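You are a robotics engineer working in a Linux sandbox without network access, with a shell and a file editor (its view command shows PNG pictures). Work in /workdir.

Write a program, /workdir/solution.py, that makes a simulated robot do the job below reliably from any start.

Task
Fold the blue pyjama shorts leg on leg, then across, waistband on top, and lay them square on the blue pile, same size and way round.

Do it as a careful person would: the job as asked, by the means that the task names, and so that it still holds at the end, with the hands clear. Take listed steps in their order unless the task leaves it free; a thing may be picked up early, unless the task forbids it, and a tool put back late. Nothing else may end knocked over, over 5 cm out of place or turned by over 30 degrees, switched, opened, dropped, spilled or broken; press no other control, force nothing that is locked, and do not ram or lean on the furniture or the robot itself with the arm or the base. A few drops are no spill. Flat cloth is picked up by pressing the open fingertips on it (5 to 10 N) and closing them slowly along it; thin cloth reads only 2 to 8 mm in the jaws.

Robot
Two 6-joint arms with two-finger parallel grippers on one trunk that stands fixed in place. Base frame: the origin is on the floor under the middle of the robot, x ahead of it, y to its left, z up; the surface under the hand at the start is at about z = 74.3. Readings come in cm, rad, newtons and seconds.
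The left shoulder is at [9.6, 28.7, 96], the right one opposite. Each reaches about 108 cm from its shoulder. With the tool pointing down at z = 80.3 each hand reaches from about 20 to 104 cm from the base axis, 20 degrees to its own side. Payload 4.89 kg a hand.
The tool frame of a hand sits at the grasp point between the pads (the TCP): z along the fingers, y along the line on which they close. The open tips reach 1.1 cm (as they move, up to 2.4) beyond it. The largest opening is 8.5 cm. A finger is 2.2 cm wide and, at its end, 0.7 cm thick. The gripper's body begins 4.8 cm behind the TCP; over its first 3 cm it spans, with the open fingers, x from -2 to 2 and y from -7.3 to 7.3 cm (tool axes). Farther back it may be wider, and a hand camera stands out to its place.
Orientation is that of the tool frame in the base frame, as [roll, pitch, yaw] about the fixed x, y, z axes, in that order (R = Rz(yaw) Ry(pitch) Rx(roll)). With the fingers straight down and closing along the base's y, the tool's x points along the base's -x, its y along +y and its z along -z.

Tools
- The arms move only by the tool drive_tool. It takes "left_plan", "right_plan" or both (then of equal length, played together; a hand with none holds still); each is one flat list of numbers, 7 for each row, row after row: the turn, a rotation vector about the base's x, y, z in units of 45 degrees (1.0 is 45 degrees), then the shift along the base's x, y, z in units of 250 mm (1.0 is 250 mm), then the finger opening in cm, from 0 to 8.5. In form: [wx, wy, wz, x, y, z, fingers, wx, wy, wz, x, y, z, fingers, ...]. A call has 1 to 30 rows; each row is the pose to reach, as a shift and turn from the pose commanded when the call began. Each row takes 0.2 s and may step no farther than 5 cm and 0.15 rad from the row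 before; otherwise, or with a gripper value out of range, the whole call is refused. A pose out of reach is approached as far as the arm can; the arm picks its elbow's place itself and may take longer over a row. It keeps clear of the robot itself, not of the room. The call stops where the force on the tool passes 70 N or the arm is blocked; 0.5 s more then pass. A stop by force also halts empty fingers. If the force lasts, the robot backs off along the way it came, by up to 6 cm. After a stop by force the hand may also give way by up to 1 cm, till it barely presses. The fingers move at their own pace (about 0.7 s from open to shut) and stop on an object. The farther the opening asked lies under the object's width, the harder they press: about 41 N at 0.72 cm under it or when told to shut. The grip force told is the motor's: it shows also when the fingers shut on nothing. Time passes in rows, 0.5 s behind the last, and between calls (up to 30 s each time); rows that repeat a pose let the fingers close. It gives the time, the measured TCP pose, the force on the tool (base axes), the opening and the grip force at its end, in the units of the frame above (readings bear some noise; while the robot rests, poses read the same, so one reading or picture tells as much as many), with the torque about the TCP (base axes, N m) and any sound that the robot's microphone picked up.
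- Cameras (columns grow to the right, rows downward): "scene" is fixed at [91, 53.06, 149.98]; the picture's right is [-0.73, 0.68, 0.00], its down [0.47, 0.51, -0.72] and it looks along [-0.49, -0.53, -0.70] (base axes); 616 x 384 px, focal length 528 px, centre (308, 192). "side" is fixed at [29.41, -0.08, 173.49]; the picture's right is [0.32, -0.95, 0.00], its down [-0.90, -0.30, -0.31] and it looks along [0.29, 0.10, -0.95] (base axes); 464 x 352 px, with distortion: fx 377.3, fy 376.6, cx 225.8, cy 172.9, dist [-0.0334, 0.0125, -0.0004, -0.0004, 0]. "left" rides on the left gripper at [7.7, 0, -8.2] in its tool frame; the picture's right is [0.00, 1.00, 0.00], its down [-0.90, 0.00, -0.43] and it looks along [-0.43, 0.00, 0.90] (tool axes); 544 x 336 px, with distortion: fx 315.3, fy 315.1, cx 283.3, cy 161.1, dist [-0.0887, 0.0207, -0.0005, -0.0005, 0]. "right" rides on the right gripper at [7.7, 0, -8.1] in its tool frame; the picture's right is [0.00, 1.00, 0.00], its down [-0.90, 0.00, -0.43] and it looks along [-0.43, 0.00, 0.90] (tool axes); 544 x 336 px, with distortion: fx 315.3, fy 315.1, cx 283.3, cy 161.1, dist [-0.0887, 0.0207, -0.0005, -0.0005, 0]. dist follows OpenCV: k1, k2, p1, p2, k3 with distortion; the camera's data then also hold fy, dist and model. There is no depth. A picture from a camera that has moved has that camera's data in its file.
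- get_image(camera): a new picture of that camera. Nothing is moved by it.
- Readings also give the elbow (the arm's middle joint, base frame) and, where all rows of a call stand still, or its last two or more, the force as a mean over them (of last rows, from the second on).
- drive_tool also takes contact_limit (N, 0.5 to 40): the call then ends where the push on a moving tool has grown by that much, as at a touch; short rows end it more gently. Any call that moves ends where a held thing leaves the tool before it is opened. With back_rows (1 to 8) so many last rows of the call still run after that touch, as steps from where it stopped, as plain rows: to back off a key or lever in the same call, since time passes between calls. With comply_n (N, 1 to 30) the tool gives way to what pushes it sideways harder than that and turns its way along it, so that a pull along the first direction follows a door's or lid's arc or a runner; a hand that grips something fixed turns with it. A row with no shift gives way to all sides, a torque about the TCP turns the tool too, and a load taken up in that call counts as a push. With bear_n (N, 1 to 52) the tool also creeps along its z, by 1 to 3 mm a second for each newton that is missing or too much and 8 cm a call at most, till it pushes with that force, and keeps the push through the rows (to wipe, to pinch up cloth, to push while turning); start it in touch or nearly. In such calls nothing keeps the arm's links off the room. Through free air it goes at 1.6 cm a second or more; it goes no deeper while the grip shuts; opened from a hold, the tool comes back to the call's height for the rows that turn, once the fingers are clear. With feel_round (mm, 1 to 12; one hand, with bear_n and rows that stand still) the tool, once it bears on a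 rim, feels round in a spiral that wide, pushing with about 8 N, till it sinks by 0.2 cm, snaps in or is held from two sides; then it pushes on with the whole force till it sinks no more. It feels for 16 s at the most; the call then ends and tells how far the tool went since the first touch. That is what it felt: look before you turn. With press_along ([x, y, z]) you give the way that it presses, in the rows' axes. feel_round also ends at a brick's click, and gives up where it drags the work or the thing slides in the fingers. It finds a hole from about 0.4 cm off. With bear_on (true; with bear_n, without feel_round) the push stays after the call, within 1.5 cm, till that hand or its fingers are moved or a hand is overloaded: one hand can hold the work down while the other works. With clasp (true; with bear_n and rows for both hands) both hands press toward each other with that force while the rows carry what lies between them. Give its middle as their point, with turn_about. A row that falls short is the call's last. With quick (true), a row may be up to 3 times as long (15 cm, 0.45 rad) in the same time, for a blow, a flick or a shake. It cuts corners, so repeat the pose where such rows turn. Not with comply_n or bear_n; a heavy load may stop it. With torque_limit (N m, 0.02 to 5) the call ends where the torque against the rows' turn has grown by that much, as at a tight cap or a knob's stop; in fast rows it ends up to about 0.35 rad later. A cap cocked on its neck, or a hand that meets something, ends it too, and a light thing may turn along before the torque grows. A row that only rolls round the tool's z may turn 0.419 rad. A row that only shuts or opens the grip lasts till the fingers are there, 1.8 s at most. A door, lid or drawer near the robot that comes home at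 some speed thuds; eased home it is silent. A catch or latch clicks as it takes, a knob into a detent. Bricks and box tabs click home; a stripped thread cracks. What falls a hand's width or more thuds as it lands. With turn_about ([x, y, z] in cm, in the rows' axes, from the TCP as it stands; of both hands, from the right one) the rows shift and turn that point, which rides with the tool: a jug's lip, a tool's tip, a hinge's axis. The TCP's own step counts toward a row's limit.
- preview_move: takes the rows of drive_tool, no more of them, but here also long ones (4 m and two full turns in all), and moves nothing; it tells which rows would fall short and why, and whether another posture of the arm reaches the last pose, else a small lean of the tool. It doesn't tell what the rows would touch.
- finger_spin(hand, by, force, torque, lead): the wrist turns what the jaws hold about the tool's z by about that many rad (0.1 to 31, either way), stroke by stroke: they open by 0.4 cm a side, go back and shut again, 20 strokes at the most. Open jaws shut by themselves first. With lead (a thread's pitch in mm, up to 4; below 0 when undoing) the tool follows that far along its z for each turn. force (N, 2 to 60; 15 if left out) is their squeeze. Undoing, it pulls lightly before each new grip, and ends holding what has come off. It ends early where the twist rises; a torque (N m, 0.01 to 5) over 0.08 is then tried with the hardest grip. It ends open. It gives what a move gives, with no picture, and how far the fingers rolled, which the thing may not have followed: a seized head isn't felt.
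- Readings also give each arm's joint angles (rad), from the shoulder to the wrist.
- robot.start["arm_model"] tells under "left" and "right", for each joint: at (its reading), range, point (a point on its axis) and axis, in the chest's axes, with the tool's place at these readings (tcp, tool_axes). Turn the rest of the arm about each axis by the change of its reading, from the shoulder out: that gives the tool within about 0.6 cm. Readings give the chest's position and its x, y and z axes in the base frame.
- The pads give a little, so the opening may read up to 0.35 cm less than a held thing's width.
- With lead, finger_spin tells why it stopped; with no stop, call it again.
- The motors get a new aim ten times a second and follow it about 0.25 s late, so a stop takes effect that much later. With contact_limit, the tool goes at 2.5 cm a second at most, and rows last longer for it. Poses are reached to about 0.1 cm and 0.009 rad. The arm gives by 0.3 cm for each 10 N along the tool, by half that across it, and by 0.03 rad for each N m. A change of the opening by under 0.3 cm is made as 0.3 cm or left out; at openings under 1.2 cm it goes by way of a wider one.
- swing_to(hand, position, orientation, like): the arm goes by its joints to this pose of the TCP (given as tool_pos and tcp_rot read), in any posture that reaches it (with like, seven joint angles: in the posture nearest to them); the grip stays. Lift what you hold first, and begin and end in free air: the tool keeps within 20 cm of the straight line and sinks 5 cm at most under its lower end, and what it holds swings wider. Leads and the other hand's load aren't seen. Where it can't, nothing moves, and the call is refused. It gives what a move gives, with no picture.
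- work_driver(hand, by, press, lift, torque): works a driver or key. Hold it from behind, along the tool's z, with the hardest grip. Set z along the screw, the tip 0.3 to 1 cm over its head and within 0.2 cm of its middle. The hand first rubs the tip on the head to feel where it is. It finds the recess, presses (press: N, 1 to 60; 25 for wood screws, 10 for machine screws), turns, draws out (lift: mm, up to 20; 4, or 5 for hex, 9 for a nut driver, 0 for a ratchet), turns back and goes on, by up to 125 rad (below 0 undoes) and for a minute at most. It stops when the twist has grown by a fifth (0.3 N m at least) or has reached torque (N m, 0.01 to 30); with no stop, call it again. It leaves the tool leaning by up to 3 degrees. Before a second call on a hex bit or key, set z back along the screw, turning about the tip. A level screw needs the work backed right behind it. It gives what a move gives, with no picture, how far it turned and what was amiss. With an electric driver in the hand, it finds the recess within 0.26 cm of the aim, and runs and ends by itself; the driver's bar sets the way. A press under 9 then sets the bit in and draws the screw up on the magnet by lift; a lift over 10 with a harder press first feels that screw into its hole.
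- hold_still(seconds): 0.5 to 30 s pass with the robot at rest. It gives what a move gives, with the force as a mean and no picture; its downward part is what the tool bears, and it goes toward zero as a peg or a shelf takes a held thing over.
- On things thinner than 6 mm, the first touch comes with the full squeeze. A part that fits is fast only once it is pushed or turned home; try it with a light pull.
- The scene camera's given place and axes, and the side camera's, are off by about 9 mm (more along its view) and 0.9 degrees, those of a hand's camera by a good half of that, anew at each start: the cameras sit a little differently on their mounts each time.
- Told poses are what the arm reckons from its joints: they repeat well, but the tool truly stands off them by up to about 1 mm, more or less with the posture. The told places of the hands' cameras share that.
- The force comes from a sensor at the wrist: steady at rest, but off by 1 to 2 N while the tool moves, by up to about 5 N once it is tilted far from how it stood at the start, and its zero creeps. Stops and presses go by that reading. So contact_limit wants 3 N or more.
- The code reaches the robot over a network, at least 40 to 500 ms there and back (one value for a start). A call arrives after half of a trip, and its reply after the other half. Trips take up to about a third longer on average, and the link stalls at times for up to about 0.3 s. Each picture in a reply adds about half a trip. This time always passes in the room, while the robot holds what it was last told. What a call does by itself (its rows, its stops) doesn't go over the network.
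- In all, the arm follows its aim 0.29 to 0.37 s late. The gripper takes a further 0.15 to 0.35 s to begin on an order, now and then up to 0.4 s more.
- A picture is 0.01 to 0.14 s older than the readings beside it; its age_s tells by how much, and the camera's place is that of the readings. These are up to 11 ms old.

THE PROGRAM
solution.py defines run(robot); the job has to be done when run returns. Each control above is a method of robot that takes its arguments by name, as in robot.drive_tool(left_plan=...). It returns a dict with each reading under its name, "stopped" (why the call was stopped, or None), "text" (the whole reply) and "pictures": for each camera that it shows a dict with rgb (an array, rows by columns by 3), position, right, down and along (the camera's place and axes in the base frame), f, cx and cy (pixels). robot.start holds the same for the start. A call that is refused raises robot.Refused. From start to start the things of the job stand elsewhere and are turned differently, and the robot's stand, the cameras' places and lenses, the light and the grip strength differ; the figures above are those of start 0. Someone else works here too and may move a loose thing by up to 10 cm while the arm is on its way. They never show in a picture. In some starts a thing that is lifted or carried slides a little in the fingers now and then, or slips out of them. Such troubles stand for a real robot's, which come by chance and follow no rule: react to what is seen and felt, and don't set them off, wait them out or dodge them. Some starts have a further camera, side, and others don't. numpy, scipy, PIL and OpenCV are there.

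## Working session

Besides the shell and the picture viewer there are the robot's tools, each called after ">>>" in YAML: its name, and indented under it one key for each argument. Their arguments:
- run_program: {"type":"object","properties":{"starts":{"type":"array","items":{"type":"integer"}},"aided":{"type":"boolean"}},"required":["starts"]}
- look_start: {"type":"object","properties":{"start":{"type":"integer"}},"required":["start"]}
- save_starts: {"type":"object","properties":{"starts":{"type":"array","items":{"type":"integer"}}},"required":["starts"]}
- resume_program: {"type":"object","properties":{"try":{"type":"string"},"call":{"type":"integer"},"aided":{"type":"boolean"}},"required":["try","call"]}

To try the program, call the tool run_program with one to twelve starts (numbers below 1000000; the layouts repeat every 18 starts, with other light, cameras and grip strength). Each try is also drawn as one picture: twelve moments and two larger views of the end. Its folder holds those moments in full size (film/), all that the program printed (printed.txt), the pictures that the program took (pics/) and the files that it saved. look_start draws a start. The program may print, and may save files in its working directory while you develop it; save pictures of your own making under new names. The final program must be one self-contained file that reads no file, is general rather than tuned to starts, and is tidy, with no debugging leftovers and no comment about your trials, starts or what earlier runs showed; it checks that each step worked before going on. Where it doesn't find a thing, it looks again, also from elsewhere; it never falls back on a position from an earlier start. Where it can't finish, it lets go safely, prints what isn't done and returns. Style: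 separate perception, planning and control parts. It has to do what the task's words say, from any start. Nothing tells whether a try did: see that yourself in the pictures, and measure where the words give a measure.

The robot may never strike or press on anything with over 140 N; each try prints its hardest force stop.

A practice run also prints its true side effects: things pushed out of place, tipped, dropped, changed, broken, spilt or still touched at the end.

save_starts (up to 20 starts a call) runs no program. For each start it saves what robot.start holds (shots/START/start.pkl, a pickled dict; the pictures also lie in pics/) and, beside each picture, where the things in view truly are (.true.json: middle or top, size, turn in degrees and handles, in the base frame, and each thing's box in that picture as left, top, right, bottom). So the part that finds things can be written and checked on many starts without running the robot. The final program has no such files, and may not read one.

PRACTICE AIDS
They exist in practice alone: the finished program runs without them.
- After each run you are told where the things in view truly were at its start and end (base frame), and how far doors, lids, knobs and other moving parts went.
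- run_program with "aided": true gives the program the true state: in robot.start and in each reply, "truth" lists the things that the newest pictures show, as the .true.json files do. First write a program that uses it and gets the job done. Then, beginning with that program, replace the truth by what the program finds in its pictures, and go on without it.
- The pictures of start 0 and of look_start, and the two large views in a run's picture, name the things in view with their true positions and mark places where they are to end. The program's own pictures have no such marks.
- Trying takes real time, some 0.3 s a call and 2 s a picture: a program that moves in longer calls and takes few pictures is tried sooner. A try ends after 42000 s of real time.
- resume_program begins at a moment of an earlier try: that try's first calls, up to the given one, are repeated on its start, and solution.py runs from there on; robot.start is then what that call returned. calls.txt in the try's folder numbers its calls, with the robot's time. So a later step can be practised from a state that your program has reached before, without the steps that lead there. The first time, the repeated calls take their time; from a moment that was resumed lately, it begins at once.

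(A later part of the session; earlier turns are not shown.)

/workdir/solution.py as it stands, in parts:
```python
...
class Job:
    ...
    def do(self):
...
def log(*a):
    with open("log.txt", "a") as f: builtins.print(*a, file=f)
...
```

```bash
cd /workdir/dev; cat src/3_*.py src/4_*.py
```

```text
# ======================================================================================
# Planning
# ======================================================================================

MIN_STRETCH, MAX_STRETCH, FULL_STRETCH = 17.0, 79.0, 81.9
MAX_ROLL = 168.0
PLANT_HEIGHT = 53.0
SWING_ROWS = 5


def interpolate(start, moves, step):
    """Rows of poses for each hand that takes part, through a series of moves."""
    hands = [hand for hand in HANDS if any(hand in move for move in moves)]
    rows = {hand: [start[hand]] for hand in hands}
    for move in moves:
        legs = {hand: (rows[hand][-1], move.get(hand, rows[hand][-1])) for hand in hands}
        count = 1
        for a, b in legs.values():
            turn = np.linalg.norm((b - a)[YAW:GAP])
            travel = distance(tool_frame(a)[0], tool_frame(b)[0])
            count = max(count, int(np.ceil(max(travel / step, turn / 7.5))))
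        for hand, (a, b) in legs.items():
            rows[hand].extend(np.linspace(a, b, count + 1)[1:])
    return {hand: np.array(poses[1:]) for hand, poses in rows.items()}


def eased(start, poses):
    """Rows averaged over about one swing of hanging cloth, so that they don't set it swinging."""
    padded = np.vstack([[start] * (SWING_ROWS - 1), poses, [poses[-1]] * (SWING_ROWS - 1)])
    return np.lib.stride_tricks.sliding_window_view(padded, SWING_ROWS, axis=0).mean(-1)


def within_reach(hand, wanted, limit=MAX_STRETCH):
    """The pose, with the fingers leant from or to the shoulder as far as the reach demands."""
    leans = sorted(range(-50, 81, 2), key=abs)
    options = np.tile(wanted, (len(leans), 1))
    options[:, LEAN] += np.outer(leans, unit(wanted[XY] - ARM_BASE[hand][XY]))
    stretch = Posture(hand, options).stretch
    return options[np.abs(stretch - np.clip(stretch, MIN_STRETCH + 5, limit)).argmin()]


def at_ease(hand, wanted):
    """The pose with the wrist drawn a little toward its own shoulder."""
    return within_reach(hand, pose(wanted[XY], wanted[Z], wanted[YAW],
                                   15 * unit(wanted[XY] - ARM_BASE[hand][XY]), wanted[GAP]))


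def viewpoint(xy, z, yaw, tilt, lean=(0, 0)):
    """The pose that has the camera at a place, looking `tilt` ahead of straight down."""
    aimed = pose(xy, z, yaw, (tilt - 25.6) * toward(yaw) + lean, OPEN)
    tcp, axes = tool_frame(aimed)
    aimed[TIP] += aimed[TIP] - (tcp + axes @ CAMERA)
    return aimed


def drawn_in(hand, poses, limit=MAX_STRETCH):
    """The poses, moved together toward the shoulder until all are in reach."""
    poses = np.array(poses)
    while Posture(hand, poses).stretch.max() > limit:
        poses[..., XY] += unit(ARM_BASE[hand][XY] - np.atleast_2d(poses)[0, XY])
    return poses


def plan_overview(z, apart):
    """Moves that show the cameras the table from its front edge to its far left corner."""
    return [{hand: viewpoint((46, SIDE[hand] * apart / 2), z + 63, yaw, tilt) for hand, yaw in zip(HANDS, yaws)}
            for yaws, tilt in (((38, 58), 64), ((0, 0), 38), ((0, 0), 5))]


def plan_calibration(targets, z):
    """Groups of moves; within a group each camera turns about its own eye, above its target."""
    groups = []
    for height, aims in ((38, ((-85, 25), (-85, 0), (85, 0), (85, 25))), (25, ((85, 0), (-85, 0)))):
        poses = {}
        for hand, xy in targets.items():
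            out = arm_bearing(hand, xy)
            poses[hand] = drawn_in(hand, [viewpoint(xy, z + height, out + yaw, 10, lean * toward(out))
                                          for yaw, lean in aims])
        groups.append([dict(zip(poses, both)) for both in zip(*poses.values())])
    return groups


@dataclass
class Table:
    """The room that there is to work in."""
    z: float
    front: Frame            # on the front edge, level with the left end of the pile
    depth: float
    plants: np.ndarray

    def margin(self, start, moves):
        """The least room (cm) left by a series of moves: to the reach, the other arm and the room."""
        rows = interpolate(start, [{**start, **moves[0]}, *moves[1:]], 6)
        left, right = arms = [Posture(hand, rows[hand]) for hand in HANDS]
        apart = distance(left.balls[:, :, None], right.balls[:, None]) - left.radii[:, None] - right.radii
        margins = [apart.min() - 3]
        for arm in arms:
            margins += [FULL_STRETCH - arm.stretch.max(), arm.stretch.min() - MIN_STRETCH,
                        (MAX_ROLL - np.abs(arm.roll).max()) / 5,
                        (arm.balls[..., Z] - arm.radii).min() - self.z - 0.5,
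                        self.depth - 2 - (self.front.local(arm.balls[..., XY])[..., 0] + arm.radii).max()]
            if len(self.plants):
                beside = cKDTree(self.plants).query(arm.balls[..., XY])[0] - 2
                over = arm.balls[..., Z] - self.z - PLANT_HEIGHT
                margins.append((np.hypot(beside.clip(0), over.clip(0)) - arm.radii).min())
        return min(margins)

    def choose(self, start, options):
        """The first series of moves that has room."""
        needed = min(0, self.margin(start, [start]) - 0.2)
        for moves in options:
            if self.margin(start, moves) >= needed:
                return moves
        raise Setback("the arms have no room for the next move")

    def route(self, start, move):
        """The move, made with both hands together, or else with one after the other."""
        return self.choose(start, [[move], *([{hand: move[hand]}, move] for hand in move)])

    def at(self, hand, a, b, height, yaw, gap=0.0, lean=0.0):
        """A pose `a` beyond the front edge and `b` left of the pile, leant as the reach demands."""
        xy = self.front.world((a, b))
        return within_reach(hand, pose(xy, self.z + height, self.front.heading + yaw,
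                                       lean * unit(xy - ARM_BASE[hand][XY]), gap))

    def aside(self, hand):
        """Where an idle hand waits."""
        return self.at(hand, *{"left": (12, 58), "right": (20, -20)}[hand], 27, 0, OPEN)

    def above(self, hand, place, height):
        """A pose from which a hand's camera looks down on a place."""
        wanted = viewpoint(place.world((-0.25 * height, 0)), self.z + height, place.heading, 22)
        return within_reach(hand, drawn_in(hand, wanted, MAX_STRETCH + 6))


def place_workspace(table):
    """The front middle of the free room beside the pile, where both hands reach."""
    ahead = np.clip(37 - table.front.origin[0], 3, 12)
    for left in range(34, 21, -1):
        near = table.front.moved(ahead, left)
        if distance(near.world((2, 18)), ARM_BASE["right"][XY]) < 96:
            break
    return near


def grasp_options(wanted, most_twist):
    """Pairs of a hover and the pinches under it, those first that are least leant and turned."""
    changes = sorted(product((0, 180), range(50, -51, -10), range(-most_twist, most_twist + 1, 15)),
                     key=lambda change: np.abs(change) @ (0.15, 1, 1.5))
    options = []
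    for hand, p in wanted.items():
        yaws = [wrap(p[YAW] + flip + twist, arm_bearing(hand, p[XY])) for flip, _, twist in changes]
        poses = np.array([pose(p[XY], p[Z] + 0.02 * abs(lean), yaw, lean * toward(yaw), p[GAP])
                          for yaw, (_, lean, _) in zip(yaws, changes)])
        arm = Posture(hand, poses)
        usable = np.flatnonzero((arm.stretch < MAX_STRETCH + 1) & (np.abs(arm.roll) < MAX_ROLL - 10))
        options.append([(rank, poses[rank]) for rank in usable[:16]])
    for ranked in sorted(product(*options), key=lambda ranked: sum(rank for rank, _ in ranked)):
        grasps = {hand: p for hand, (_, p) in zip(wanted, ranked)}
        yield [{hand: within_reach(hand, shifted(p, up=12, gap=OPEN)) for hand, p in grasps.items()}, grasps]


def plan_grasps(table, start, wanted, most_twist=75):
    return table.choose(start, grasp_options(wanted, most_twist))


# Ways for open fingers to leave the cloth, as steps of (outward, upward).
SLIDE_OFF = ((1.5, 0.3), (3, 1), (3.5, 4), (3, 9))
LIFT_OFF = ((2.5, 4), (8, 9))


def plan_leaving(poses, ways, path=SLIDE_OFF):
    """Moves that draw hands off the cloth, each along its bearing."""
    moves = [{hand: within_reach(hand, shifted(poses[hand], out * toward(way), up)) for hand, way in ways.items()}
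             for out, up in path]
    return [*moves[:-1], {hand: at_ease(hand, p) for hand, p in moves[-1].items()}]


def plan_line(table, middle, span, height, yaw=35, lean=0, like=None):
    """Both hands level, on either side of a frame; turned inward by `yaw`, or else as in the poses `like`."""
    return {hand: within_reach(hand, pose(middle.world((0, SIDE[hand] * span / 2)), table.z + height,
                                          like[hand][YAW] if like else middle.heading - SIDE[hand] * yaw,
                                          lean * middle.axes[0]))
            for hand in HANDS}


# Ways to draw cloth that hangs from the left hand on to the table, as steps of (leftward, height, yaw).
SHORT_TRAIL = ((-10, 60, 0), (-5, 42, 0), (38, 17, -30))
LONG_TRAIL = ((-16, 66, 0), (44, 24, -30))
# Where to pinch a heap, from its middle (ahead, left), and the way that suits it. Attempts take them in turn.
HANGS = (((4, 6), SHORT_TRAIL), ((0, -9), LONG_TRAIL), ((-14, -5), LONG_TRAIL), ((14, 0), LONG_TRAIL))

# Held by both hems, the shorts are drawn on to the table toward the robot. The hands back up
# as the insides of the legs touch down, so that these open out.
# Each entry: way drawn, height, slack between the hands.
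OPEN_LAY = ((0, 52, 10), (1, 48, 10), (17, 40.5, 10), (25, 30, 9), (33, 21, 2.5),
            (34, 15.5, 2.5), (28, 9, 2.5), (26, 5.5, 2.5), (32, 4.5, 4))


def beyond_reach(start):
    """How far the beginning of the open lay is out of the arms' reach."""
    return max(distance(start.world((0, 27 * SIDE[hand])), ARM_BASE[hand][XY]) for hand in HANDS) - 100.5


def plan_open_lay(table, start, taut=HEM_TO_HEM):
    return [plan_line(table, start.moved(-max(way, 1.2 * beyond_reach(start))), taut - slack, height,
                      50, max(0, height - 24)) for way, height, slack in OPEN_LAY]


def place_open_lay(table, pile):
    """Where to begin laying the shorts open: clear of pile and plants, with the hems in easy reach."""
    pile_edge = cKDTree(pile.world(trace(FOLDED, 1)))
    best = max(3, 32 - table.front.world((0, 35))[0])
    places = sorted(product(range(0, 15), range(26, 42), range(-14, 7, 4)),
                    key=lambda p: p[0] + 0.2 * abs(p[1] - 34) + 0.25 * abs(p[2] + 2))
    for short, b, turn in places:
        hems = table.front.moved(best - short, b, turn)
        start = hems.moved(57)
        low = start.world([(-way, -28) for way in range(20, 50, 3)])
        if (pile_edge.query(low)[0].min() < 3 or beyond_reach(start) > 4
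                or distance(hems.world((4, 0)), ARM_BASE["right"][XY]) > 97
                or (distance(table.plants[:, None], start.world([(0, 30), (-6, 30)])) < 2).any()):
            continue
        moves = plan_open_lay(table, start)
        if table.margin(moves[0], moves) >= 0:
            return start
    raise Setback("there is no room to lay the shorts open")


# Cloth that hangs between the hands is drawn on to the table away from the robot, or toward it.
# Each entry: way back from the far end of the free room, height.
LAY_AWAY = ((13, 20), (30, 50), (53, 51), (52, 48), (35, 36), (5, 4))
LAY_TOWARD = ((25, 52), (5, 51), (6, 47), (54, 4.5))


def plan_laying(table, start, far_end, span, path):
    last_way = table.front.local(far_end.origin)[0] - 3
    path = *path[:-1], (min(path[-1][0], last_way), path[-1][1])
    return table.choose(start, ([plan_line(table, far_end.moved(-max(way, short), -right * way), span, height,
                                           lean=25 + steeper * height, like=like) for way, height in path]
                                for like, right, short, steeper
                                in product((start, None), (0, 0.1, 0.2), (0, 9), (0, -0.5, 0.5))))


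def place_joint(table, waist):
    """Where the hems are to meet: on the centre line if may be, but on the table and in reach."""
    for turn in range(0, 15, 2):
        line = waist.moved(0, 0, turn)
        joint = line.moved(max(-LENGTH, 1.5 - table.front.local(waist.origin)[0]))
        if distance(joint.world((2, 0)), ARM_BASE["right"][XY]) < 94:
            break
    return joint


def plan_joining(table, start, joint, gap):
    """Moves that bring the inner corners of the hems, one in each hand, together at a frame."""
    def hand_at(hand, ahead, apart, height, turn):
        yaw = joint.heading + 180 * round((start[hand][YAW] - joint.heading) / 180) + SIDE[hand] * turn
        return within_reach(hand, pose(joint.world((ahead, SIDE[hand] * apart)), table.z + height, yaw,
                                       -SIDE[hand] * turn * joint.axes[1]))

    return [{hand: hand_at(hand, *stage) for hand in HANDS}
            for stage in ((16, 14, 14, 10), (6, 9, 12, 25), (1, 5, 7, 32), (0, gap / 2, 1.8, 35))]


# Held by their centre line, the shorts are swung to the right, then drawn on to the table to the left.
# Each entry: the line's place (ahead, left, turn), the heights of its waist end and its hem end,
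# and how far the fingers trail.
HALVING = (((0, -20, 12), (35, 27), 0), ((-1, -38, 28), (25, 28), 0), ((-2, -27, 5), (19.5, 18.5), 0.3),
           ((0, -4, 0), (3, 3), 1), ((0, 0, 0), (1.2, 1.2), 1))


def plan_halving(table, grasps, span, end, lean):
    """Moves from two pinches on the centre line, that at the waist first, till the line lies along `end`."""
    waist, hem = (p[XY] for p in grasps.values())
    line = Frame((waist + hem) / 2, bearing(waist - hem))

    def hands_at(frame, heights, trail, length=span):
        half = np.sqrt(length ** 2 - np.ptp(heights) ** 2) / 2
        return {hand: within_reach(hand, pose(frame.world((way * half, 0)), table.z + height,
                                              frame.heading + 180 * round((p[YAW] - line.heading) / 180),
                                              (lean - trail * (lean / 2 + 30)) * frame.axes[1]))
                for (hand, p), way, height in zip(grasps.items(), (1, -1), heights)}

    return [hands_at(line.moved(0, -4), (22, 20), 0, min(span, distance(waist, hem) - 1)),
            *(hands_at(end.moved(*place), heights, trail) for place, heights, trail in HALVING)]


def place_halving(table, grasps, span):
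    """Where to lay the halved shorts, and how far to lean the fingers so that the arms pass each other."""
    waist, hem = (p[XY] for p in grasps.values())
    for turn, left, lean in product((0, 10, 20, 30, -10), (-2, -4, 2, 6), (0, 20, 40, 60)):
        foot = Frame(hem, bearing(waist - hem)).moved(0, left, turn)
        overhang = -table.front.local(foot.world([(-7, 0), (-8, -23)]))[:, 0].min()
        end = foot.moved(max(0, overhang) + span / 2)
        moves = plan_halving(table, grasps, span, end, lean)
        if table.margin(grasps, moves + plan_leaving(moves[-1], dict.fromkeys(HANDS, end.heading + 90))) >= 0:
            return end, lean
    raise Setback("there is no room to fold leg on leg")


def plan_centre_grasps(table, start, *ends):
    """The way to the frames at the waist and the hems, the pinches there, and where to lay their line."""
    for most_twist, hands in product((0, 15), (HANDS, HANDS[::-1])):
        wanted = {hand: pose(end.origin, table.z + 0.2, end.heading, gap=OPEN) for hand, end in zip(hands, ends)}
        options = (moves for moves in grasp_options(wanted, most_twist) if table.margin(moves[0], moves) >= 0)
        for hover, grasps in islice(options, 4):
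            with suppress(Setback):
                return table.route(start, hover), grasps, place_halving(table, grasps, LENGTH - 8)
    raise Setback("the hands do not reach both ends of the centre line")


def place_cross_fold(shorts, long_fold):
    """The middle of the line to fold across, set so that the shorts come out as wide as the pile."""
    frame = min((long_fold.moved(0, 0, -skew) for skew in np.arange(2, 8.1, 0.5)),
                key=lambda option: abs(np.ptp(option.local(shorts.edge)[:, 1]) - FOLDED_WIDTH))
    along, across = frame.local(shorts.points).T
    return frame.moved(along[np.abs(across + 8) < 1].max() - CROSS_FOLD, (across.min() + across.max()) / 2)


def plan_cross_grasps(table, start, shorts, fold):
    along, across = fold.local(shorts.points).T
    across = across[np.abs(along) < 1.5]
    ends = {"left": across.max() - 2.4, "right": across.min() + 1.8}
    return plan_grasps(table, start, {hand: pose(fold.world((0, end)), table.z + 0.4, fold.heading - 90 * SIDE[hand],
                                                 gap=OPEN) for hand, end in ends.items()}, most_twist=15)


def plan_stacking(table, grasps, fold, pile):
    """Moves that carry the shorts by the cross fold to the pile's far edge, and moves that lay them down.

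    They are laid toward the robot without dragging, which would shift the pile. Where the left arm falls
    short of the far edge, its hand keeps to the left and low, so that the cloth slants on to the pile.
    """
    edge = pile.moved(0, FOLDED_MIDDLE[1])

    def hands_at(frame, height, lean, slant=0):
        return {hand: within_reach(hand, pose(frame.world(fold.local(p[XY])),
                                              table.z + PILE_HEIGHT + height - 1.2 * SIDE[hand] * slant,
                                              p[YAW] + wrap(frame.heading - fold.heading),
                                              (lean, -7 * SIDE[hand]) @ frame.axes), FULL_STRETCH - 1.5)
                for hand, p in grasps.items()}

    def path(far, first, lean):
        slant = np.clip((1 - far) / 5, 0, 1.2)
        top, touch, rest = (edge.moved(ahead + 1.4 * share, 3.3 * share, 7 * share)
                            for ahead, share in ((far, slant), (min(0, far - 1), 0.8 * slant), (-9, 0.5 * slant)))
        moves = [*(hands_at(fold.blend(top, share), 27, 40 * share, slant) for share in np.linspace(first, 1, 5)),
                 hands_at(top, 22.5, 40, slant), hands_at(touch, 19.5, 40, slant), hands_at(rest, 16.5, 40),
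                 hands_at(edge.moved(-22.5 - slant), 3.5, lean), hands_at(edge.moved(-24 - slant), 1.6, lean)]
        return moves + plan_leaving(moves[-1], dict.fromkeys(HANDS, pile.heading + 180))

    options = product((4, 2, *np.arange(0, -7, -0.5)), (0, 0.3), (35, 25, 10, -5))
    moves = table.choose(grasps, (path(*option) for option in options))
    return moves[:5], moves[5:10]


# Where folded shorts tend to stand up, in the pile's frame: waistband, hems and cross fold.
PATS = ((-2, -14), (-11, -24.5), (-25, -21), (-25, -8))


# ======================================================================================
# Control
# ======================================================================================

GIVE = 0.03     # cm that the arm yields for each newton along the tool
EMPTY = 0.05    # shut jaws that read less hold nothing


class Arms:
    """Drives the hands through poses, and reads their senses."""

    def __init__(self, robot):
        self.robot = robot
        self.reading = robot.start
        self.gap = {hand: OPEN for hand in HANDS}
        self.mount = {hand: np.zeros(6) for hand in HANDS}
        self.holding = set()

    def _tool(self, hand):
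        return (np.array(self.reading[f"{hand}_tool_pos"], float),
                Rotation.from_euler("xyz", self.reading[f"{hand}_tcp_rot"]).as_matrix())

    @property
    def poses(self):
        return {hand: pose_of_tool(hand, *self._tool(hand), self.gap[hand]) for hand in HANDS}

    @property
    def span(self):
        return distance(*(p[TIP] for p in self.poses.values()))

    def push(self, hand):
        return self.reading[f"{hand}_contact_force"][Z]

    def thickness(self, hand):
        return self.reading[f"{hand}_opening"]

    def look(self, hand):
        picture = self.robot.get_image(camera=hand)["pictures"][hand]
        return View(picture, hand, self.poses, self.mount[hand])

    def _drive(self, rows, **options):
        plans = {}
        for hand, poses in rows.items():
            (tcp, axes), (tcps, all_axes) = self._tool(hand), tool_frame(poses)
            turns = Rotation.from_matrix(all_axes @ axes.T).as_rotvec(degrees=True)
            plans[f"{hand}_plan"] = np.c_[turns / 45, (tcps - tcp) / 25, poses[:, GAP]].ravel().tolist()
        try:
            self.reading = self.robot.drive_tool(**plans, **options)
        except self.robot.Refused as refusal:
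            raise Setback(f"a move was refused: {refusal}") from refusal
        self.gap.update({hand: poses[-1, GAP] for hand, poses in rows.items()})

    def check_grips(self):
        for hand in sorted(self.holding):
            if self.thickness(hand) < EMPTY:
                raise Setback(f"there is no cloth in the {hand} hand")

    def move(self, *moves, step=4.5):
        """Pass through the moves (poses by hand), and make sure that the hands arrive."""
        rows = interpolate(self.poses, moves, step)
        count = len(next(iter(rows.values())))
        wide_turn = any(np.ptp(poses[:, YAW:GAP], axis=0).sum() > 165 for poses in rows.values())
        carrying = count > 1 and self.holding & set(rows)
        for part in np.array_split(np.arange(count), np.ceil(count / (20 if wide_turn else 26))):
            self._drive({hand: eased(self.poses[hand], poses[part]) if carrying else poses[part]
                         for hand, poses in rows.items()})
            self.check_grips()
            misses = np.max([distance(poses[part, TIP], self.poses[hand][TIP]) for hand, poses in rows.items()], 0)
            stop = self.reading["stopped"] or ""
            if "left the tool" in stop:     # cloth fell from a hand that was not meant to hold it
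                rest = range(part[misses.argmin()], count)
                self.move(*({hand: poses[row] for hand, poses in rows.items()} for row in rest))
                return
            if misses[-1] > 1.5:
                raise Setback(f"a hand did not arrive {stop}")

    def feel(self, move, force=3.5):
        """Move slowly until something resists."""
        self._drive({hand: poses[:30] for hand, poses in interpolate(self.poses, [move], 0.5).items()},
                    contact_limit=force)

    def press(self, targets, force, clearance):
        """Set the fingertips down near these poses and press with a force; returns the surfaces' heights."""
        self.move({hand: shifted(p, up=clearance + 3) for hand, p in targets.items()},
                  {hand: shifted(p, up=clearance) for hand, p in targets.items()}, step=3.5)
        rest = {hand: self.push(hand) for hand in targets}
        if max(rest.values()) > 12:
            raise Setback("something is in the way of the fingers")
        if clearance < 2.5:
            self.move(targets, step=0.7)
        for attempt in range(10):
            pushes = {hand: self.push(hand) - rest[hand] for hand in targets}
            amiss = {hand: push - force for hand, push in pushes.items() if abs(push - force) > 0.3 * force}
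            if not amiss:
                return {hand: self.poses[hand][Z] + GIVE * push for hand, push in pushes.items()}
            if clearance >= 2.5 and attempt % 3 == 0 and max(pushes.values()) < 1.5:
                self.feel({hand: shifted(p, up=-clearance) for hand, p in targets.items()})
            else:
                self.move({hand: shifted(self.poses[hand], up=1.2 * GIVE * excess)
                           for hand, excess in amiss.items()})
        raise Setback("the fingertips found nothing to press on")

    def pinch(self, grasps, force=6.5, clearance=2.0):
        """Press the open fingertips on the cloth and close them along it; returns the hands that missed."""
        self.press(grasps, force, clearance)
        pressed = {hand: self.poses[hand] for hand in grasps}
        rows = {hand: np.array([shifted(p, gap=gap) for gap in np.linspace(p[GAP], 1.6, 6)])
                for hand, p in pressed.items()}
        for poses in rows.values():
            poses[-1, Z] += GIVE * (force - 3)
            poses[::2, YAW] += 0.8      # rows that only close the fingers would wait for them
        self._drive(rows)
        self.reading = self.robot.drive_tool(**{f"{hand}_plan": [0.0] * 7 for hand in grasps})
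        self.gap.update(dict.fromkeys(grasps, 0.0))
        missed = [hand for hand in grasps if self.thickness(hand) < EMPTY]
        self.holding |= set(grasps) - set(missed)
        if missed:
            self.move({hand: shifted(self.poses[hand], up=4) for hand in missed})
        return missed

    def tighten(self, longest, slack):
        """Draw the hands apart until the cloth between them is taut, then ease it."""
        left, right = self.poses.values()
        way = unit(left[XY] - right[XY])

        def apart(by):
            return {hand: shifted(p, SIDE[hand] * way * by / 2) for hand, p in self.poses.items()}

        for _ in range(4):
            self.feel(apart(longest - self.span), force=3)
            self.check_grips()
            pull = -sum(SIDE[hand] * way @ self.reading[f"{hand}_contact_force"][XY] for hand in HANDS) / 2
            if pull > 1.3 or self.span > longest - 0.5:
                break
        self.move(apart(-slack))

    def release(self, ways, gap=4.0, path=SLIDE_OFF):
        """Open the fingers a little, and draw them off the cloth along these bearings."""
        self.holding -= set(ways)
        self.move({hand: shifted(self.poses[hand], gap=gap) for hand in ways})
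        with suppress(Setback):     # the cloth is free even if one arm holds up the other
            self.move(*plan_leaving(self.poses, ways, path))
```

```bash
cd /workdir/dev; cat src/5_*.py src/6_*.py
```

```text
# ======================================================================================
# The job
# ======================================================================================

ROUGH_TABLE_Z = 74.3
ATTEMPTS = 7


class Job:
    def __init__(self, robot):
        self.arms = Arms(robot)
        self.table = None
        self.near = None        # front middle of the free room
        self.pile = None
        self.seen_at = None     # where the shorts were seen last
        self.hangs = 0          # how often they were picked up as a heap

    def do(self):
        try:
            self.survey(54)
        except Setback as setback:
            print(f"Looking again, because {setback}.")
            self.survey(42)
        for attempt in range(1, ATTEMPTS + 1):
            try:
                if attempt > 1:
                    self.let_go()
                waist, hems = self.lay_open(self.take_hems())
                waist, hem = self.join_legs(waist, hems)
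                shorts, long_fold = self.fold_leg_on_leg(waist, hem)
                self.fold_on_to_pile(shorts, long_fold)
                self.pat_flat()
                self.inspect_pile()
                return
            except Setback as setback:
                log("# !!", setback, "|")
                if attempt == ATTEMPTS:
                    raise
                print(f"Beginning again, because {setback}.")

    # ---- moving about

    def go(self, *moves, step=4.5):
        self.arms.move(*self.table.choose(self.arms.poses, [moves]), step=step)

    def travel(self, move):
        self.arms.move(*self.table.route(self.arms.poses, move))

    # ---- looking

    def survey(self, apart):
        """Find the table, the pile and the shorts, and calibrate the hand cameras."""
        arms, z, views = self.arms, ROUGH_TABLE_Z, []
        for move in plan_overview(z, apart):
            arms.move(move)
            views += [arms.look(hand) for hand in HANDS]
        patches = find_patches(views[2:], z + 2, (70, 0), (55, 85))[:2]
        if len(patches) < 2:
            raise Setback("the shorts and the pile are not both in view")
        pile, heap = sorted(patches, key=lambda patch: fit_outline(FOLDED, patch)[1])
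        front, depth = find_table_edges(views[2:], z, (pile.middle + heap.middle) / 2)
        front.origin = front.world((0, front.local(pile.edge)[:, 1].max()))
        self.table = table = Table(z, front, depth, find_plants(views, z, front, depth))
        self.near, self.seen_at = place_workspace(table), heap.middle

        bare = 14, front.local(heap.edge)[:, 1].max() + 16
        self.go({"left": table.at("left", *bare, 9, -45, 5)})
        table.z = arms.press({"left": table.at("left", *bare, 0, -45, 5)}, 5, clearance=3)["left"]
        self.go({"left": table.at("left", *bare, 20, -60, OPEN)})

        groups = {hand: [] for hand in HANDS}
        for moves in plan_calibration({"left": heap.middle, "right": pile.middle}, table.z):
            views = []
            for move in moves:
                self.go(move)
                views += [arms.look(hand) for hand in HANDS]
            for hand in HANDS:
                groups[hand].append([view for view in views if view.hand == hand])
        for hand in HANDS:
            arms.mount[hand] = estimate_mount(groups[hand], table.z + PILE_HEIGHT)
        self.pile = find_pile(groups["right"][0], table.z + PILE_HEIGHT, pile.middle)
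        if not self.pile:
            raise Setback("the pile's outline is not clear")

    def look_down(self, hand, xy, height):
        table = self.table
        move = {hand: table.above(hand, Frame(xy, table.front.heading), height)}
        if OTHER[hand] not in self.arms.holding:
            move[OTHER[hand]] = table.aside(OTHER[hand])
        self.travel(move)
        return self.arms.look(hand)

    def cloth_beside_pile(self, views, xy, radius):
        pile = self.pile.world(FOLDED + 2.5 * unit(FOLDED - FOLDED_MIDDLE))
        return find_patches(views, self.table.z + 0.5, xy, (radius, radius), without=pile)

    def see(self, hand, xy, height, whole=True):
        """The shorts, as one hand sees them from above a place, and from beside it if parts are hidden."""
        views = []
        for shift in ((0, 0), (14, 0), (-6, 12), (-6, -12)):
            views.append(self.look_down(hand, xy + shift, height))
            patches = self.cloth_beside_pile(views, xy, 60)
            if patches and (patches[0].whole or not whole):
                break
        if not patches:
            raise NotInView("the shorts are not in view")
        self.seen_at = patches[0].middle
        return patches[0]

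    def check_pile(self):
        """See whether the pile is still where it was."""
        middle = self.pile.world(FOLDED_MIDDLE)
        pile = find_pile([self.look_down("right", middle, 50)], self.table.z + PILE_HEIGHT, middle)
        log("# pile", pile and distance(pile.world(FOLDED), self.pile.world(FOLDED)).max().round(1))
        if pile and distance(pile.world(FOLDED), self.pile.world(FOLDED)).max() > 0.8:
            self.pile = pile

    def inspect_pile(self):
        middle = self.pile.world(FOLDED_MIDDLE)
        views = [self.look_down("right", middle + shift, 50) for shift in ((-3, 0), (10, 0))]
        patches = find_patches(views, self.table.z + PILE_HEIGHT + 1.3, middle, (40, 40))
        if not patches or not lies_square(patches[0], self.pile):
            raise Setback("the shorts do not lie square on the pile")

    # ---- taking hold and letting go

    def take(self, corners):
        """Pinch corners that lie on the table, after a second look from close by."""
        def plan():
            return plan_grasps(self.table, self.arms.poses,
                               {hand: pose(corner.inset(inset), self.table.z + 0.15, corner.inward, gap=5)
                                for hand, corner in corners.items()})

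        for inset in (2.2, 3.0, 4.0):
            self.arms.move(plan()[0])
            for hand, corner in corners.items():
                patches = self.cloth_beside_pile([self.arms.look(hand)], corner.tip, 20)
                if not patches:
                    raise Setback("the corner is not where it was")
                corners[hand] = patches[0].corner_again(corner)
            log("take", corners)
            corners = {hand: corners[hand] for hand in self.arms.pinch(plan()[1])}
            if not corners:
                return
        raise Setback("a corner would not be pinched")

    def take_line(self, grasps, force):
        """Pinch all layers at both ends of a line to fold along; a hand that misses tries farther in."""
        middle = np.mean([p[XY] for p in grasps.values()], axis=0)
        for inward in (0, 1.5, 3):
            missed = self.arms.pinch({hand: shifted(p, inward * unit(middle - p[XY]))
                                      for hand, p in grasps.items() if hand not in self.arms.holding}, force)
            if not missed:
                return
            self.arms.move({hand: shifted(self.arms.poses[hand], up=3, gap=OPEN) for hand in missed})
        raise Setback("the cloth would not be pinched where it is to fold")

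    def let_go(self):
        """Lay whatever is still held out in the free room, and get both hands clear."""
        table, arms = self.table, self.arms
        keeper = next((hand for hand in sorted(arms.holding) if arms.thickness(hand) > EMPTY), None)
        arms.holding &= {keeper}
        idle = [hand for hand in HANDS if hand != keeper]
        arms.move({hand: shifted(arms.poses[hand], up=1, gap=max(4, arms.gap[hand])) for hand in idle})
        raised = {hand: shifted(p, up=max(0, table.z + 25 - p[Z])) for hand, p in arms.poses.items()}
        with suppress(Setback):
            self.travel({hand: at_ease(hand, drawn_in(hand, p, FULL_STRETCH - 1.5)) for hand, p in raised.items()})
        move = {hand: table.aside(hand) for hand in idle}
        if not keeper:
            self.travel(move)
            return
        a, b = table.front.local(self.near.origin)
        self.travel({**move, keeper: table.at(keeper, a + 12, b - 8, 56, 0)})
        self.go({keeper: table.at(keeper, a + 10, b - 6, 38, 0)}, {keeper: table.at(keeper, a + 34, b - 6, 9, 0)})
        self.drop(keeper)
        self.seen_at = self.near.world((20, -6))

    def give_up(self):
        with suppress(Setback):
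            self.let_go()
        self.arms.holding.clear()
        with suppress(Setback):
            self.arms.move({hand: shifted(p, gap=OPEN) for hand, p in self.arms.poses.items()})

    def drop(self, hand):
        """Let go of what a hand holds, close above the table."""
        here = self.arms.poses[hand]
        self.go({hand: within_reach(hand, pose(here[XY], self.table.z + 7, here[YAW]))})
        self.arms.release({hand: here[YAW] + 180})

    # ---- spreading the shorts

    def find_shorts(self):
        """The shorts on the table; if they lie on the pile, they are taken off it first."""
        with suppress(NotInView):
            shorts = self.see("left", self.seen_at, 55)
            if shorts.area > 200:
                return shorts
        self.go({"left": self.table.aside("left")})
        self.take_top("right", self.pile.world([(-8, -10), (-15, -15), (-21, -8)]), PILE_HEIGHT)
        self.let_go()
        self.check_pile()
        return self.see("left", self.seen_at, 55)

    def take_hems(self):
        """Get hold of the outer hem corners, however the shorts lie; returns how far apart they pull taut."""
        shorts, heading = self.find_shorts(), self.near.heading
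        for _ in range(5):
            waist = shorts.area > 800 and find_waist_corners(shorts, heading)
            log("# pick", round(shorts.area), bool(waist), np.ptp(self.near.local(shorts.edge)[:, 1]).round())
            if waist:
                self.take(waist)
                self.take(find_outer_hems(self.lay_down(LAY_AWAY, self.arms.span + 1), heading))
                return self.hang_taut()
            if np.ptp(self.near.local(shorts.edge)[:, 1]) > LENGTH:
                self.take(find_wide_corners(shorts, heading))
                taut = self.hang_taut(like=self.arms.poses)
            else:
                taut = self.open_heap(shorts)
                if self.hangs == 1:     # two far corners may well be the hems; laying them open will tell
                    return taut
            shorts = self.lay_down(LAY_TOWARD, min(taut - 2, 57))
        raise Setback("the waistband would not come into view")

    def take_top(self, hand, spots, level):
        """Pinch the uppermost cloth at the first of these spots that gives a hold."""
        table, arms = self.table, self.arms
        for spot in spots:
            hover, grasp = plan_grasps(table, arms.poses, {hand: pose(spot, table.z + level, self.near.heading, gap=4)})
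            arms.move(hover, {hand: shifted(hover[hand], up=-2, gap=4)})
            if not arms.pinch(grasp, clearance=4.5, force=4):
                return
        raise Setback("the shorts would not be pinched")

    def take_trailing_end(self, trail):
        """Hang the shorts from the left hand, draw them on to the table, and take their end with the right."""
        table = self.table
        a, b = table.front.local(self.near.world((12, -8)))
        first, *moves = ({"left": table.at("left", a, b + left, height, yaw)} for left, height, yaw in trail)
        self.travel({**first, "right": table.at("right", a, -24, 25, 0, OPEN)})
        self.go(*moves, step=3.5)
        shorts = self.see("right", table.front.world((a, b)), 38, whole=False)
        self.take({"right": shorts.sharp_corner(table.front.heading - 73)})

    def take_lowest_corner(self, span):
        """Draw the shorts on to the table with both hands, and move the left to the corner that hung lowest."""
        table, near = self.table, self.near
        self.go(plan_line(table, near, span, 48), plan_line(table, near.moved(27), span, 20), step=4)
        self.drop("left")
        shorts = self.see("left", near.world((10, 0)), 44, whole=False)
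        self.take({"left": shorts.sharp_corner(near.heading + 180)})

    def hang_taut(self, like=None):
        """Lift the shorts between the hands; returns how far apart these are when the cloth is taut."""
        arms = self.arms
        span = np.clip(arms.span - 1, 22, 54)
        arms.move(*self.table.choose(arms.poses, ([plan_line(self.table, self.near, span, 48, like=poses)]
                                                  for poses in (like, None))))
        arms.tighten(HEM_TO_HEM + 4, 1)
        log("span", arms.span)
        return min(arms.span + 0.5, HEM_TO_HEM)

    def open_heap(self, shorts):
        """Pick up a heap, and change from corner to corner until the hands hold two that lie far apart."""
        offset, trail = HANGS[self.hangs % len(HANGS)]
        self.hangs += 1
        self.take_top("left", find_pinch_spots(shorts, offset @ self.near.axes), 0)
        self.take_trailing_end(trail)
        for changing in (*HANDS, *HANDS, None):
            taut = self.hang_taut()
            if taut > HEM_TO_HEM - 8:
                return taut
            if changing == "left":
                self.take_lowest_corner(taut - 0.5)
            elif changing == "right":
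                self.go(plan_line(self.table, self.near, min(taut - 1, 34), 58))
                self.arms.release({"right": self.near.heading - 90}, gap=OPEN, path=LIFT_OFF)
                self.take_trailing_end(LONG_TRAIL)
        raise Setback("the shorts would not spread")

    def lay_down(self, path, span):
        """Draw what hangs between the hands on to the table, and look at it."""
        table, arms = self.table, self.arms
        far_end = place_open_lay(table, self.pile)
        arms.move(*plan_laying(table, arms.poses, far_end, span, path), step=3.5)
        arms.release({hand: far_end.heading + 90 * SIDE[hand] for hand in HANDS})
        return self.see("left", far_end.world((-35, 0)), 62)

    def lay_open(self, taut):
        """Lay the shorts flat, waistband away from the robot; returns its frame and the inner hem corners."""
        table, arms = self.table, self.arms
        start = place_open_lay(table, self.pile)
        moves = plan_open_lay(table, start, taut)
        arms.move(plan_line(table, start.moved(-22), 54, 53, 50, 15), moves[0])
        arms.move(*moves[1:5], step=3.5)
        arms.move(*moves[5:], step=2.5)
        arms.release({hand: start.heading + 110 * SIDE[hand] for hand in HANDS})
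        shorts = self.see("left", start.world((-29, 0)), 62)
        waist = find_waistband(shorts, start.heading)
        hems = waist and find_inner_hems(shorts, waist)
        log("# open", round(shorts.area), waist and start.local(waist.origin).round(), hems and [waist.local(f.tip).round().tolist() for f in hems.values()])
        if not hems:
            raise Setback("the shorts do not lie open")
        return waist, hems

    def join_legs(self, waist, hems):
        """Lay the inner corners of the hems side by side; returns the ends of the centre line."""
        table, arms = self.table, self.arms
        self.take(hems)
        joint = place_joint(table, waist)
        arms.move(*table.choose(arms.poses, (plan_joining(table, arms.poses, joint, gap) for gap in (6, 7, 8, 9))),
                  step=3)
        arms.release({hand: joint.heading + 90 * SIDE[hand] for hand in HANDS}, gap=3, path=LIFT_OFF)
        shorts = self.see("left", joint.world((17, 0)), 62)
        waist, hem = find_waistband(shorts, waist.heading), find_joined_hems(shorts, joint)
        log("# joined", round(shorts.area), waist and (joint.local(waist.origin).round(), round(waist.heading - joint.heading)))
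        if waist is None or hem is None or shorts.area < 1500 or abs(wrap(waist.heading - joint.heading)) > 20:
            raise Setback("the legs do not lie side by side")
        return waist.moved(-4), hem.moved(3.7)

    # ---- folding

    def fold_leg_on_leg(self, waist, hem):
        """Lift the shorts by their centre line, so that leg hangs against leg, and lay them over."""
        table, arms = self.table, self.arms
        approach, grasps, (end, lean) = plan_centre_grasps(table, arms.poses, waist, hem)
        log("# halving", list(grasps)[0], round(end.heading - table.front.heading), lean)
        arms.move(*approach)
        self.take_line(grasps, 10)
        arms.move(*plan_halving(table, grasps, LENGTH - 11, end, lean)[:2], step=3.5)
        arms.tighten(LENGTH - 4, 1)
        log("span", arms.span)
        moves = plan_halving(table, grasps, arms.span, end, lean)
        arms.move(moves[2], step=3.5)
        arms.move(*moves[3:], step=3.5)
        arms.release(dict.fromkeys(HANDS, end.heading + 90), gap=3)
        self.check_pile()
        shorts = self.see("left", end.world((-10, -8)), 54)
        long_fold = find_long_fold(shorts, end.heading)
        if not long_fold:
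            raise Setback("leg does not lie neatly on leg")
        return shorts, long_fold

    def fold_on_to_pile(self, shorts, long_fold):
        """Lift the shorts by the line of the cross fold, and lay them on the pile, waistband on top."""
        table, arms = self.table, self.arms
        fold = place_cross_fold(shorts, long_fold)
        hover, grasps = plan_cross_grasps(table, arms.poses, shorts, fold)
        carry, lay = plan_stacking(table, grasps, fold, self.pile)
        arms.move(hover)
        self.take_line(grasps, 14)
        arms.move(*carry, step=3.5)
        log("# ahead", self.pile.local(arms.poses["left"][XY]).round(1))
        arms.move(*lay, step=3)
        arms.release(dict.fromkeys(HANDS, self.pile.heading + 180), gap=2.5)

    def pat_flat(self):
        table, arms = self.table, self.arms
        self.travel({"left": table.aside("left")})
        for spot in self.pile.world(PATS):
            with suppress(Setback):
                wanted = {"right": pose(spot, table.z + PILE_HEIGHT + 0.7, self.pile.heading, gap=6)}
                hover, pat = plan_grasps(table, arms.poses, wanted)
                arms.move(hover)
                arms.press(pat, 7, clearance=2.4)
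            arms.move({"right": shifted(arms.poses["right"], up=5)})


def run(robot):
    job = Job(robot)
    try:
        job.do()
    except Setback as setback:
        print(f"Not done: the shorts do not lie folded on the pile, because {setback}.")
        job.give_up()
    else:
        print("Done: the shorts lie folded on the pile.")
```

```bash
cd /workdir/dev; cat tail.py e8.py mk.py ed.py lg.py lib2.py
```

```text
# ---- dev wrapper
import pickle, time, traceback, inspect, builtins
def log(*a):
    with open("log.txt", "a") as f: builtins.print(*a, file=f)
np.set_printoptions(precision=2, suppress=True, linewidth=200)
class Spy:
    def __init__(s, robot): s.r = robot; s.start = robot.start; s.Refused = robot.Refused; s.n = 0; s.t0 = time.time(); s.truth = None; s.job = None; s.tag = ""; s.note(robot.start)
    def where(s): return "/".join(f.function for f in inspect.stack(0)[::-1] if f.filename == inspect.stack(0)[0].filename and f.function not in ("run", "where", "_drive", "drive_tool", "get_image", "look", "go", "<module>"))
    def note(s, r):
        for t in r.get("truth") or []:
            if "lies_open" in t: s.truth = t
    def drive_tool(s, **kw):
        r = s.r.drive_tool(**kw); s.n += 1
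        n = len(kw.get("left_plan", kw.get("right_plan"))) // 7
        log(f"{s.n} t={r['t']:.0f} {s.tag}:{s.where()} n={n}", *(f"| {h[0]} {np.array(r[h+'_tool_pos'])} F{np.array(r[h+'_contact_force'])} w{r[h+'_opening']} g{r[h+'_gripper_force']}" for h in HANDS if h + "_plan" in kw), "STOP " + r["stopped"][:70] if r["stopped"] else "")
        with open("text.txt", "a") as f: f.write(f"--- {s.n}\n{r['text']}\n")
        return r
    def get_image(s, camera):
        r = s.r.get_image(camera=camera); s.n += 1; s.note(r); j = s.job
        d = dict(r, where=s.where(), poses=j.arms.poses, mount=j.arms.mount.get(camera))
        pickle.dump(d, open(f"r{s.n:03d}_{camera}_{s.tag or s.where().split('/')[-1]}.pkl", "wb")); return r
    def __getattr__(s, k): s.n += 1; return getattr(s.r, k)
def run(robot):
    spy = Spy(robot)
    try: go(spy)
    except Exception as e: log(traceback.format_exc()); builtins.print(repr(e)[:200])
    log("real", time.time() - spy.t0)
class Enough(Exception): pass
ATTEMPTS = 12
def go(spy):
    j = spy.job = Job(spy); arms = j.arms
    k = int(np.argmin(abs(np.array(SIG) - spy.start["pictures"]["scene"]["position"][0])))
    force = list(FORCE.get(STARTS[k], ())); state = dict(armed=True); natural = not force
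    def fail(name, drop=None):
        if force and force[0] == name and state["armed"]:
            force.pop(0); state["armed"] = False
            if drop: arms.holding.discard(drop)
            raise Setback("FORCED " + name)
    def hook(name, tag):
        old = getattr(j, name)
        def new(*a):
            if name in ("take_hems", "open_heap") and arms.reading["t"] > 640: raise Enough
            before, spy.tag = spy.tag, tag; r = old(*a)
            if name == "survey": log(j.table.z, j.table.front, j.table.depth, len(j.table.plants), j.table.plants.mean(0), j.pile)
            if name == "join_legs":
                state["armed"] = True
                if not natural and not force: raise Enough
            fail(tag, "left"); spy.tag = before
            return r
        setattr(j, name, new)
    for name, tag in dict(survey="survey", take_hems="pick", take_trailing_end="trail", open_heap="wide", lay_open="open", lay_down="legs", join_legs="join", fold_leg_on_leg="halve", fold_on_to_pile="cross", inspect_pile="end").items(): hook(name, tag)
    old = arms.tighten
    def tighten(*a):
        old(*a)
        if spy.tag == "halve": fail("hangL", "left"); fail("hangR", "right")
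    arms.tighten = tighten
    j.do()
    log("# top", round(spy.truth["top_z"] - j.table.z, 1), round(spy.truth["centre"][2] - j.table.z, 1))
FORCE = {13: ("trail", "hangL"), 2: ("halve", "open"), 14: ("hangR", "open"), 15: ("open", "halve"), 3: ("join", "hangL"), 5: ("wide", "halve")}
# mk.py exp.py starts... -> solution.py
import sys,glob,pickle
sig=[float(pickle.load(open(f'/workdir/shots/{s}/start.pkl','rb'))['pictures']['scene']['position'][0]) for s in sys.argv[2:]]
src=''.join(open(f).read() for f in sorted(glob.glob('/workdir/dev/src/[1-5]*.py')))
open('/workdir/solution.py','w').write(src+open('/workdir/dev/tail.py').read()+f'SIG={sig}\nSTARTS={list(map(int,sys.argv[2:]))}\n'+open('/workdir/dev/'+sys.argv[1]).read())
def sub(f,a,b,n=1):
    s=open(f).read(); assert a in s,(f,a); open(f,'w').write(s.replace(a,b,n))
def cut(f,a,b,new=''):
    s=open(f).read(); i=s.index(a); j=s.index(b,i) if b else len(s); open(f,'w').write(s[:i]+new+s[j:])
M,P,L,C,T=['/workdir/dev/src/'+x for x in ('1_model.py','2_perception.py','3_planning.py','4_control.py','5_task.py')]
# lg.py run [starts] : compact digest of each log
import sys,glob,re
for d in sorted(glob.glob(f'/workdir/runs/{sys.argv[1]}_*'),key=lambda d:int(d.split('start')[1].split('_')[0])):
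    s=d.split('start')[1]
    if sys.argv[2:] and s not in sys.argv[2:]: continue
    out=[]; L=open(d+'/log.txt').read().split('\n'); t=0
    for l in L:
        if m:=re.match(r'\d+ t=(\d+)',l): t=m.group(1)
        if l.startswith('variant'): out.append('v'+l.split()[1])
        elif re.search(r'pinch n=1 ',l): out.append(l.split()[0]+':'+','.join(h+w+'/'+g for h,w,g in re.findall(r'\| (\w) .*? w([-\d.]+) g(\d+)',l)))
        elif l.startswith(('span','seam')): out.append('%s%.0f'%(l[:4],float(l.split()[1])))
        elif l.startswith('laid'): out.append('wd%.0f'%float(l.split()[2]))
        elif l.startswith('#'): out.append(l)
        elif re.match(r'  File.*, in (?!run|go|choose)',l): out.append('<'+l.split()[-1])
        elif 'Setback:' in l or 'Error' in l: out.append(l.split(':',1)[-1][:40])
    print(s,f't={t}',*out)
import sys,glob,pickle,time,os; sys.path.insert(0,'/workdir/dev')
exec(''.join(open(f).read() for f in sorted(glob.glob('/workdir/dev/src/[1-5]*.py'))))
np.set_printoptions(precision=2,suppress=True,linewidth=200)
def load(f,mount=None):
    r=pickle.load(open(f,'rb')); h,p=list(r['pictures'].items())[0]
    v=View(p,h,r['poses'],r['mount'] if mount is None else mount); v.r=r; v.hand=h; return v
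def files(run,s,pat): return sorted(glob.glob(f'/workdir/runs/{run}_start{s}/r*_{pat}.pkl'))
def top(v,places,z,mask=False):
    im=v.rgb*(0.5+0.5*v.clear[...,None]) if mask else v.rgb
    return np.ascontiguousarray(np.clip(v.sample(im,places,z)*255,0,255).astype(np.uint8)[::-1,::-1,::-1])
def sheet(ims,cols,f='/workdir/dev/m.jpg'):
    ims=list(ims)
    while len(ims)%cols: ims.append(ims[0]*0)
    cv2.imwrite(f,np.vstack([np.hstack(ims[i:i+cols]) for i in range(0,len(ims),cols)]),[1,92])
def label(im,t): cv2.putText(im,str(t),(4,14),0,0.5,(0,0,220),1); return im
import re,builtins
def job(run,s):
    l=[l for l in open(f'/workdir/runs/{run}_start{s}/log.txt') if re.match(r'\d\d\.\d+ Frame',l)]
    n=[float(x) for x in re.findall(r'-?\d+\.?\d*',l[0].replace('float64',''))]; j=Job.__new__(Job)
    j.table=Table(n[0],Frame(np.array(n[1:3]),n[3]),n[4],np.zeros((0,2))); j.pile=Frame(np.array(n[8:10]),n[10]); return j
```

```bash
cd /workdir/dev; cat > e16.py <<'E'
class Enough(Exception): pass
LIMIT = 700
def go(spy):
    j = spy.job = Job(spy); arms = j.arms
    def hook(name, tag):
        old = getattr(j, name)
        def new(*a):
            if name in ("take_hems", "open_heap") and arms.reading["t"] > LIMIT: raise Enough
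            before, spy.tag = spy.tag, tag; r = old(*a)
            if name == "survey": log(j.table.z, j.table.front, j.table.depth, len(j.table.plants), j.table.plants.mean(0), j.pile)
            spy.tag = before
            return r
        setattr(j, name, new)
    for name, tag in dict(survey="survey", take_hems="pick", take_trailing_end="trail", open_heap="wide", lay_open="open", lay_down="legs", join_legs="join", fold_leg_on_leg="halve", fold_on_to_pile="cross", inspect_pile="end").items(): hook(name, tag)
    j.do()
    log("# DONE")
E
python mk.py e16.py; cp -r src src_034; python -c "import ast;ast.parse(open('/workdir/solution.py').read())"; tail -25 ../solution.py | head -8
```

```text
        pickle.dump(d, open(f"r{s.n:03d}_{camera}_{s.tag or s.where().split('/')[-1]}.pkl", "wb")); return r
    def __getattr__(s, k): s.n += 1; return getattr(s.r, k)
def run(robot):
    spy = Spy(robot)
    try: go(spy)
    except Exception as e: log(traceback.format_exc()); builtins.print(repr(e)[:200])
    log("real", time.time() - spy.t0)
SIG=[]
```

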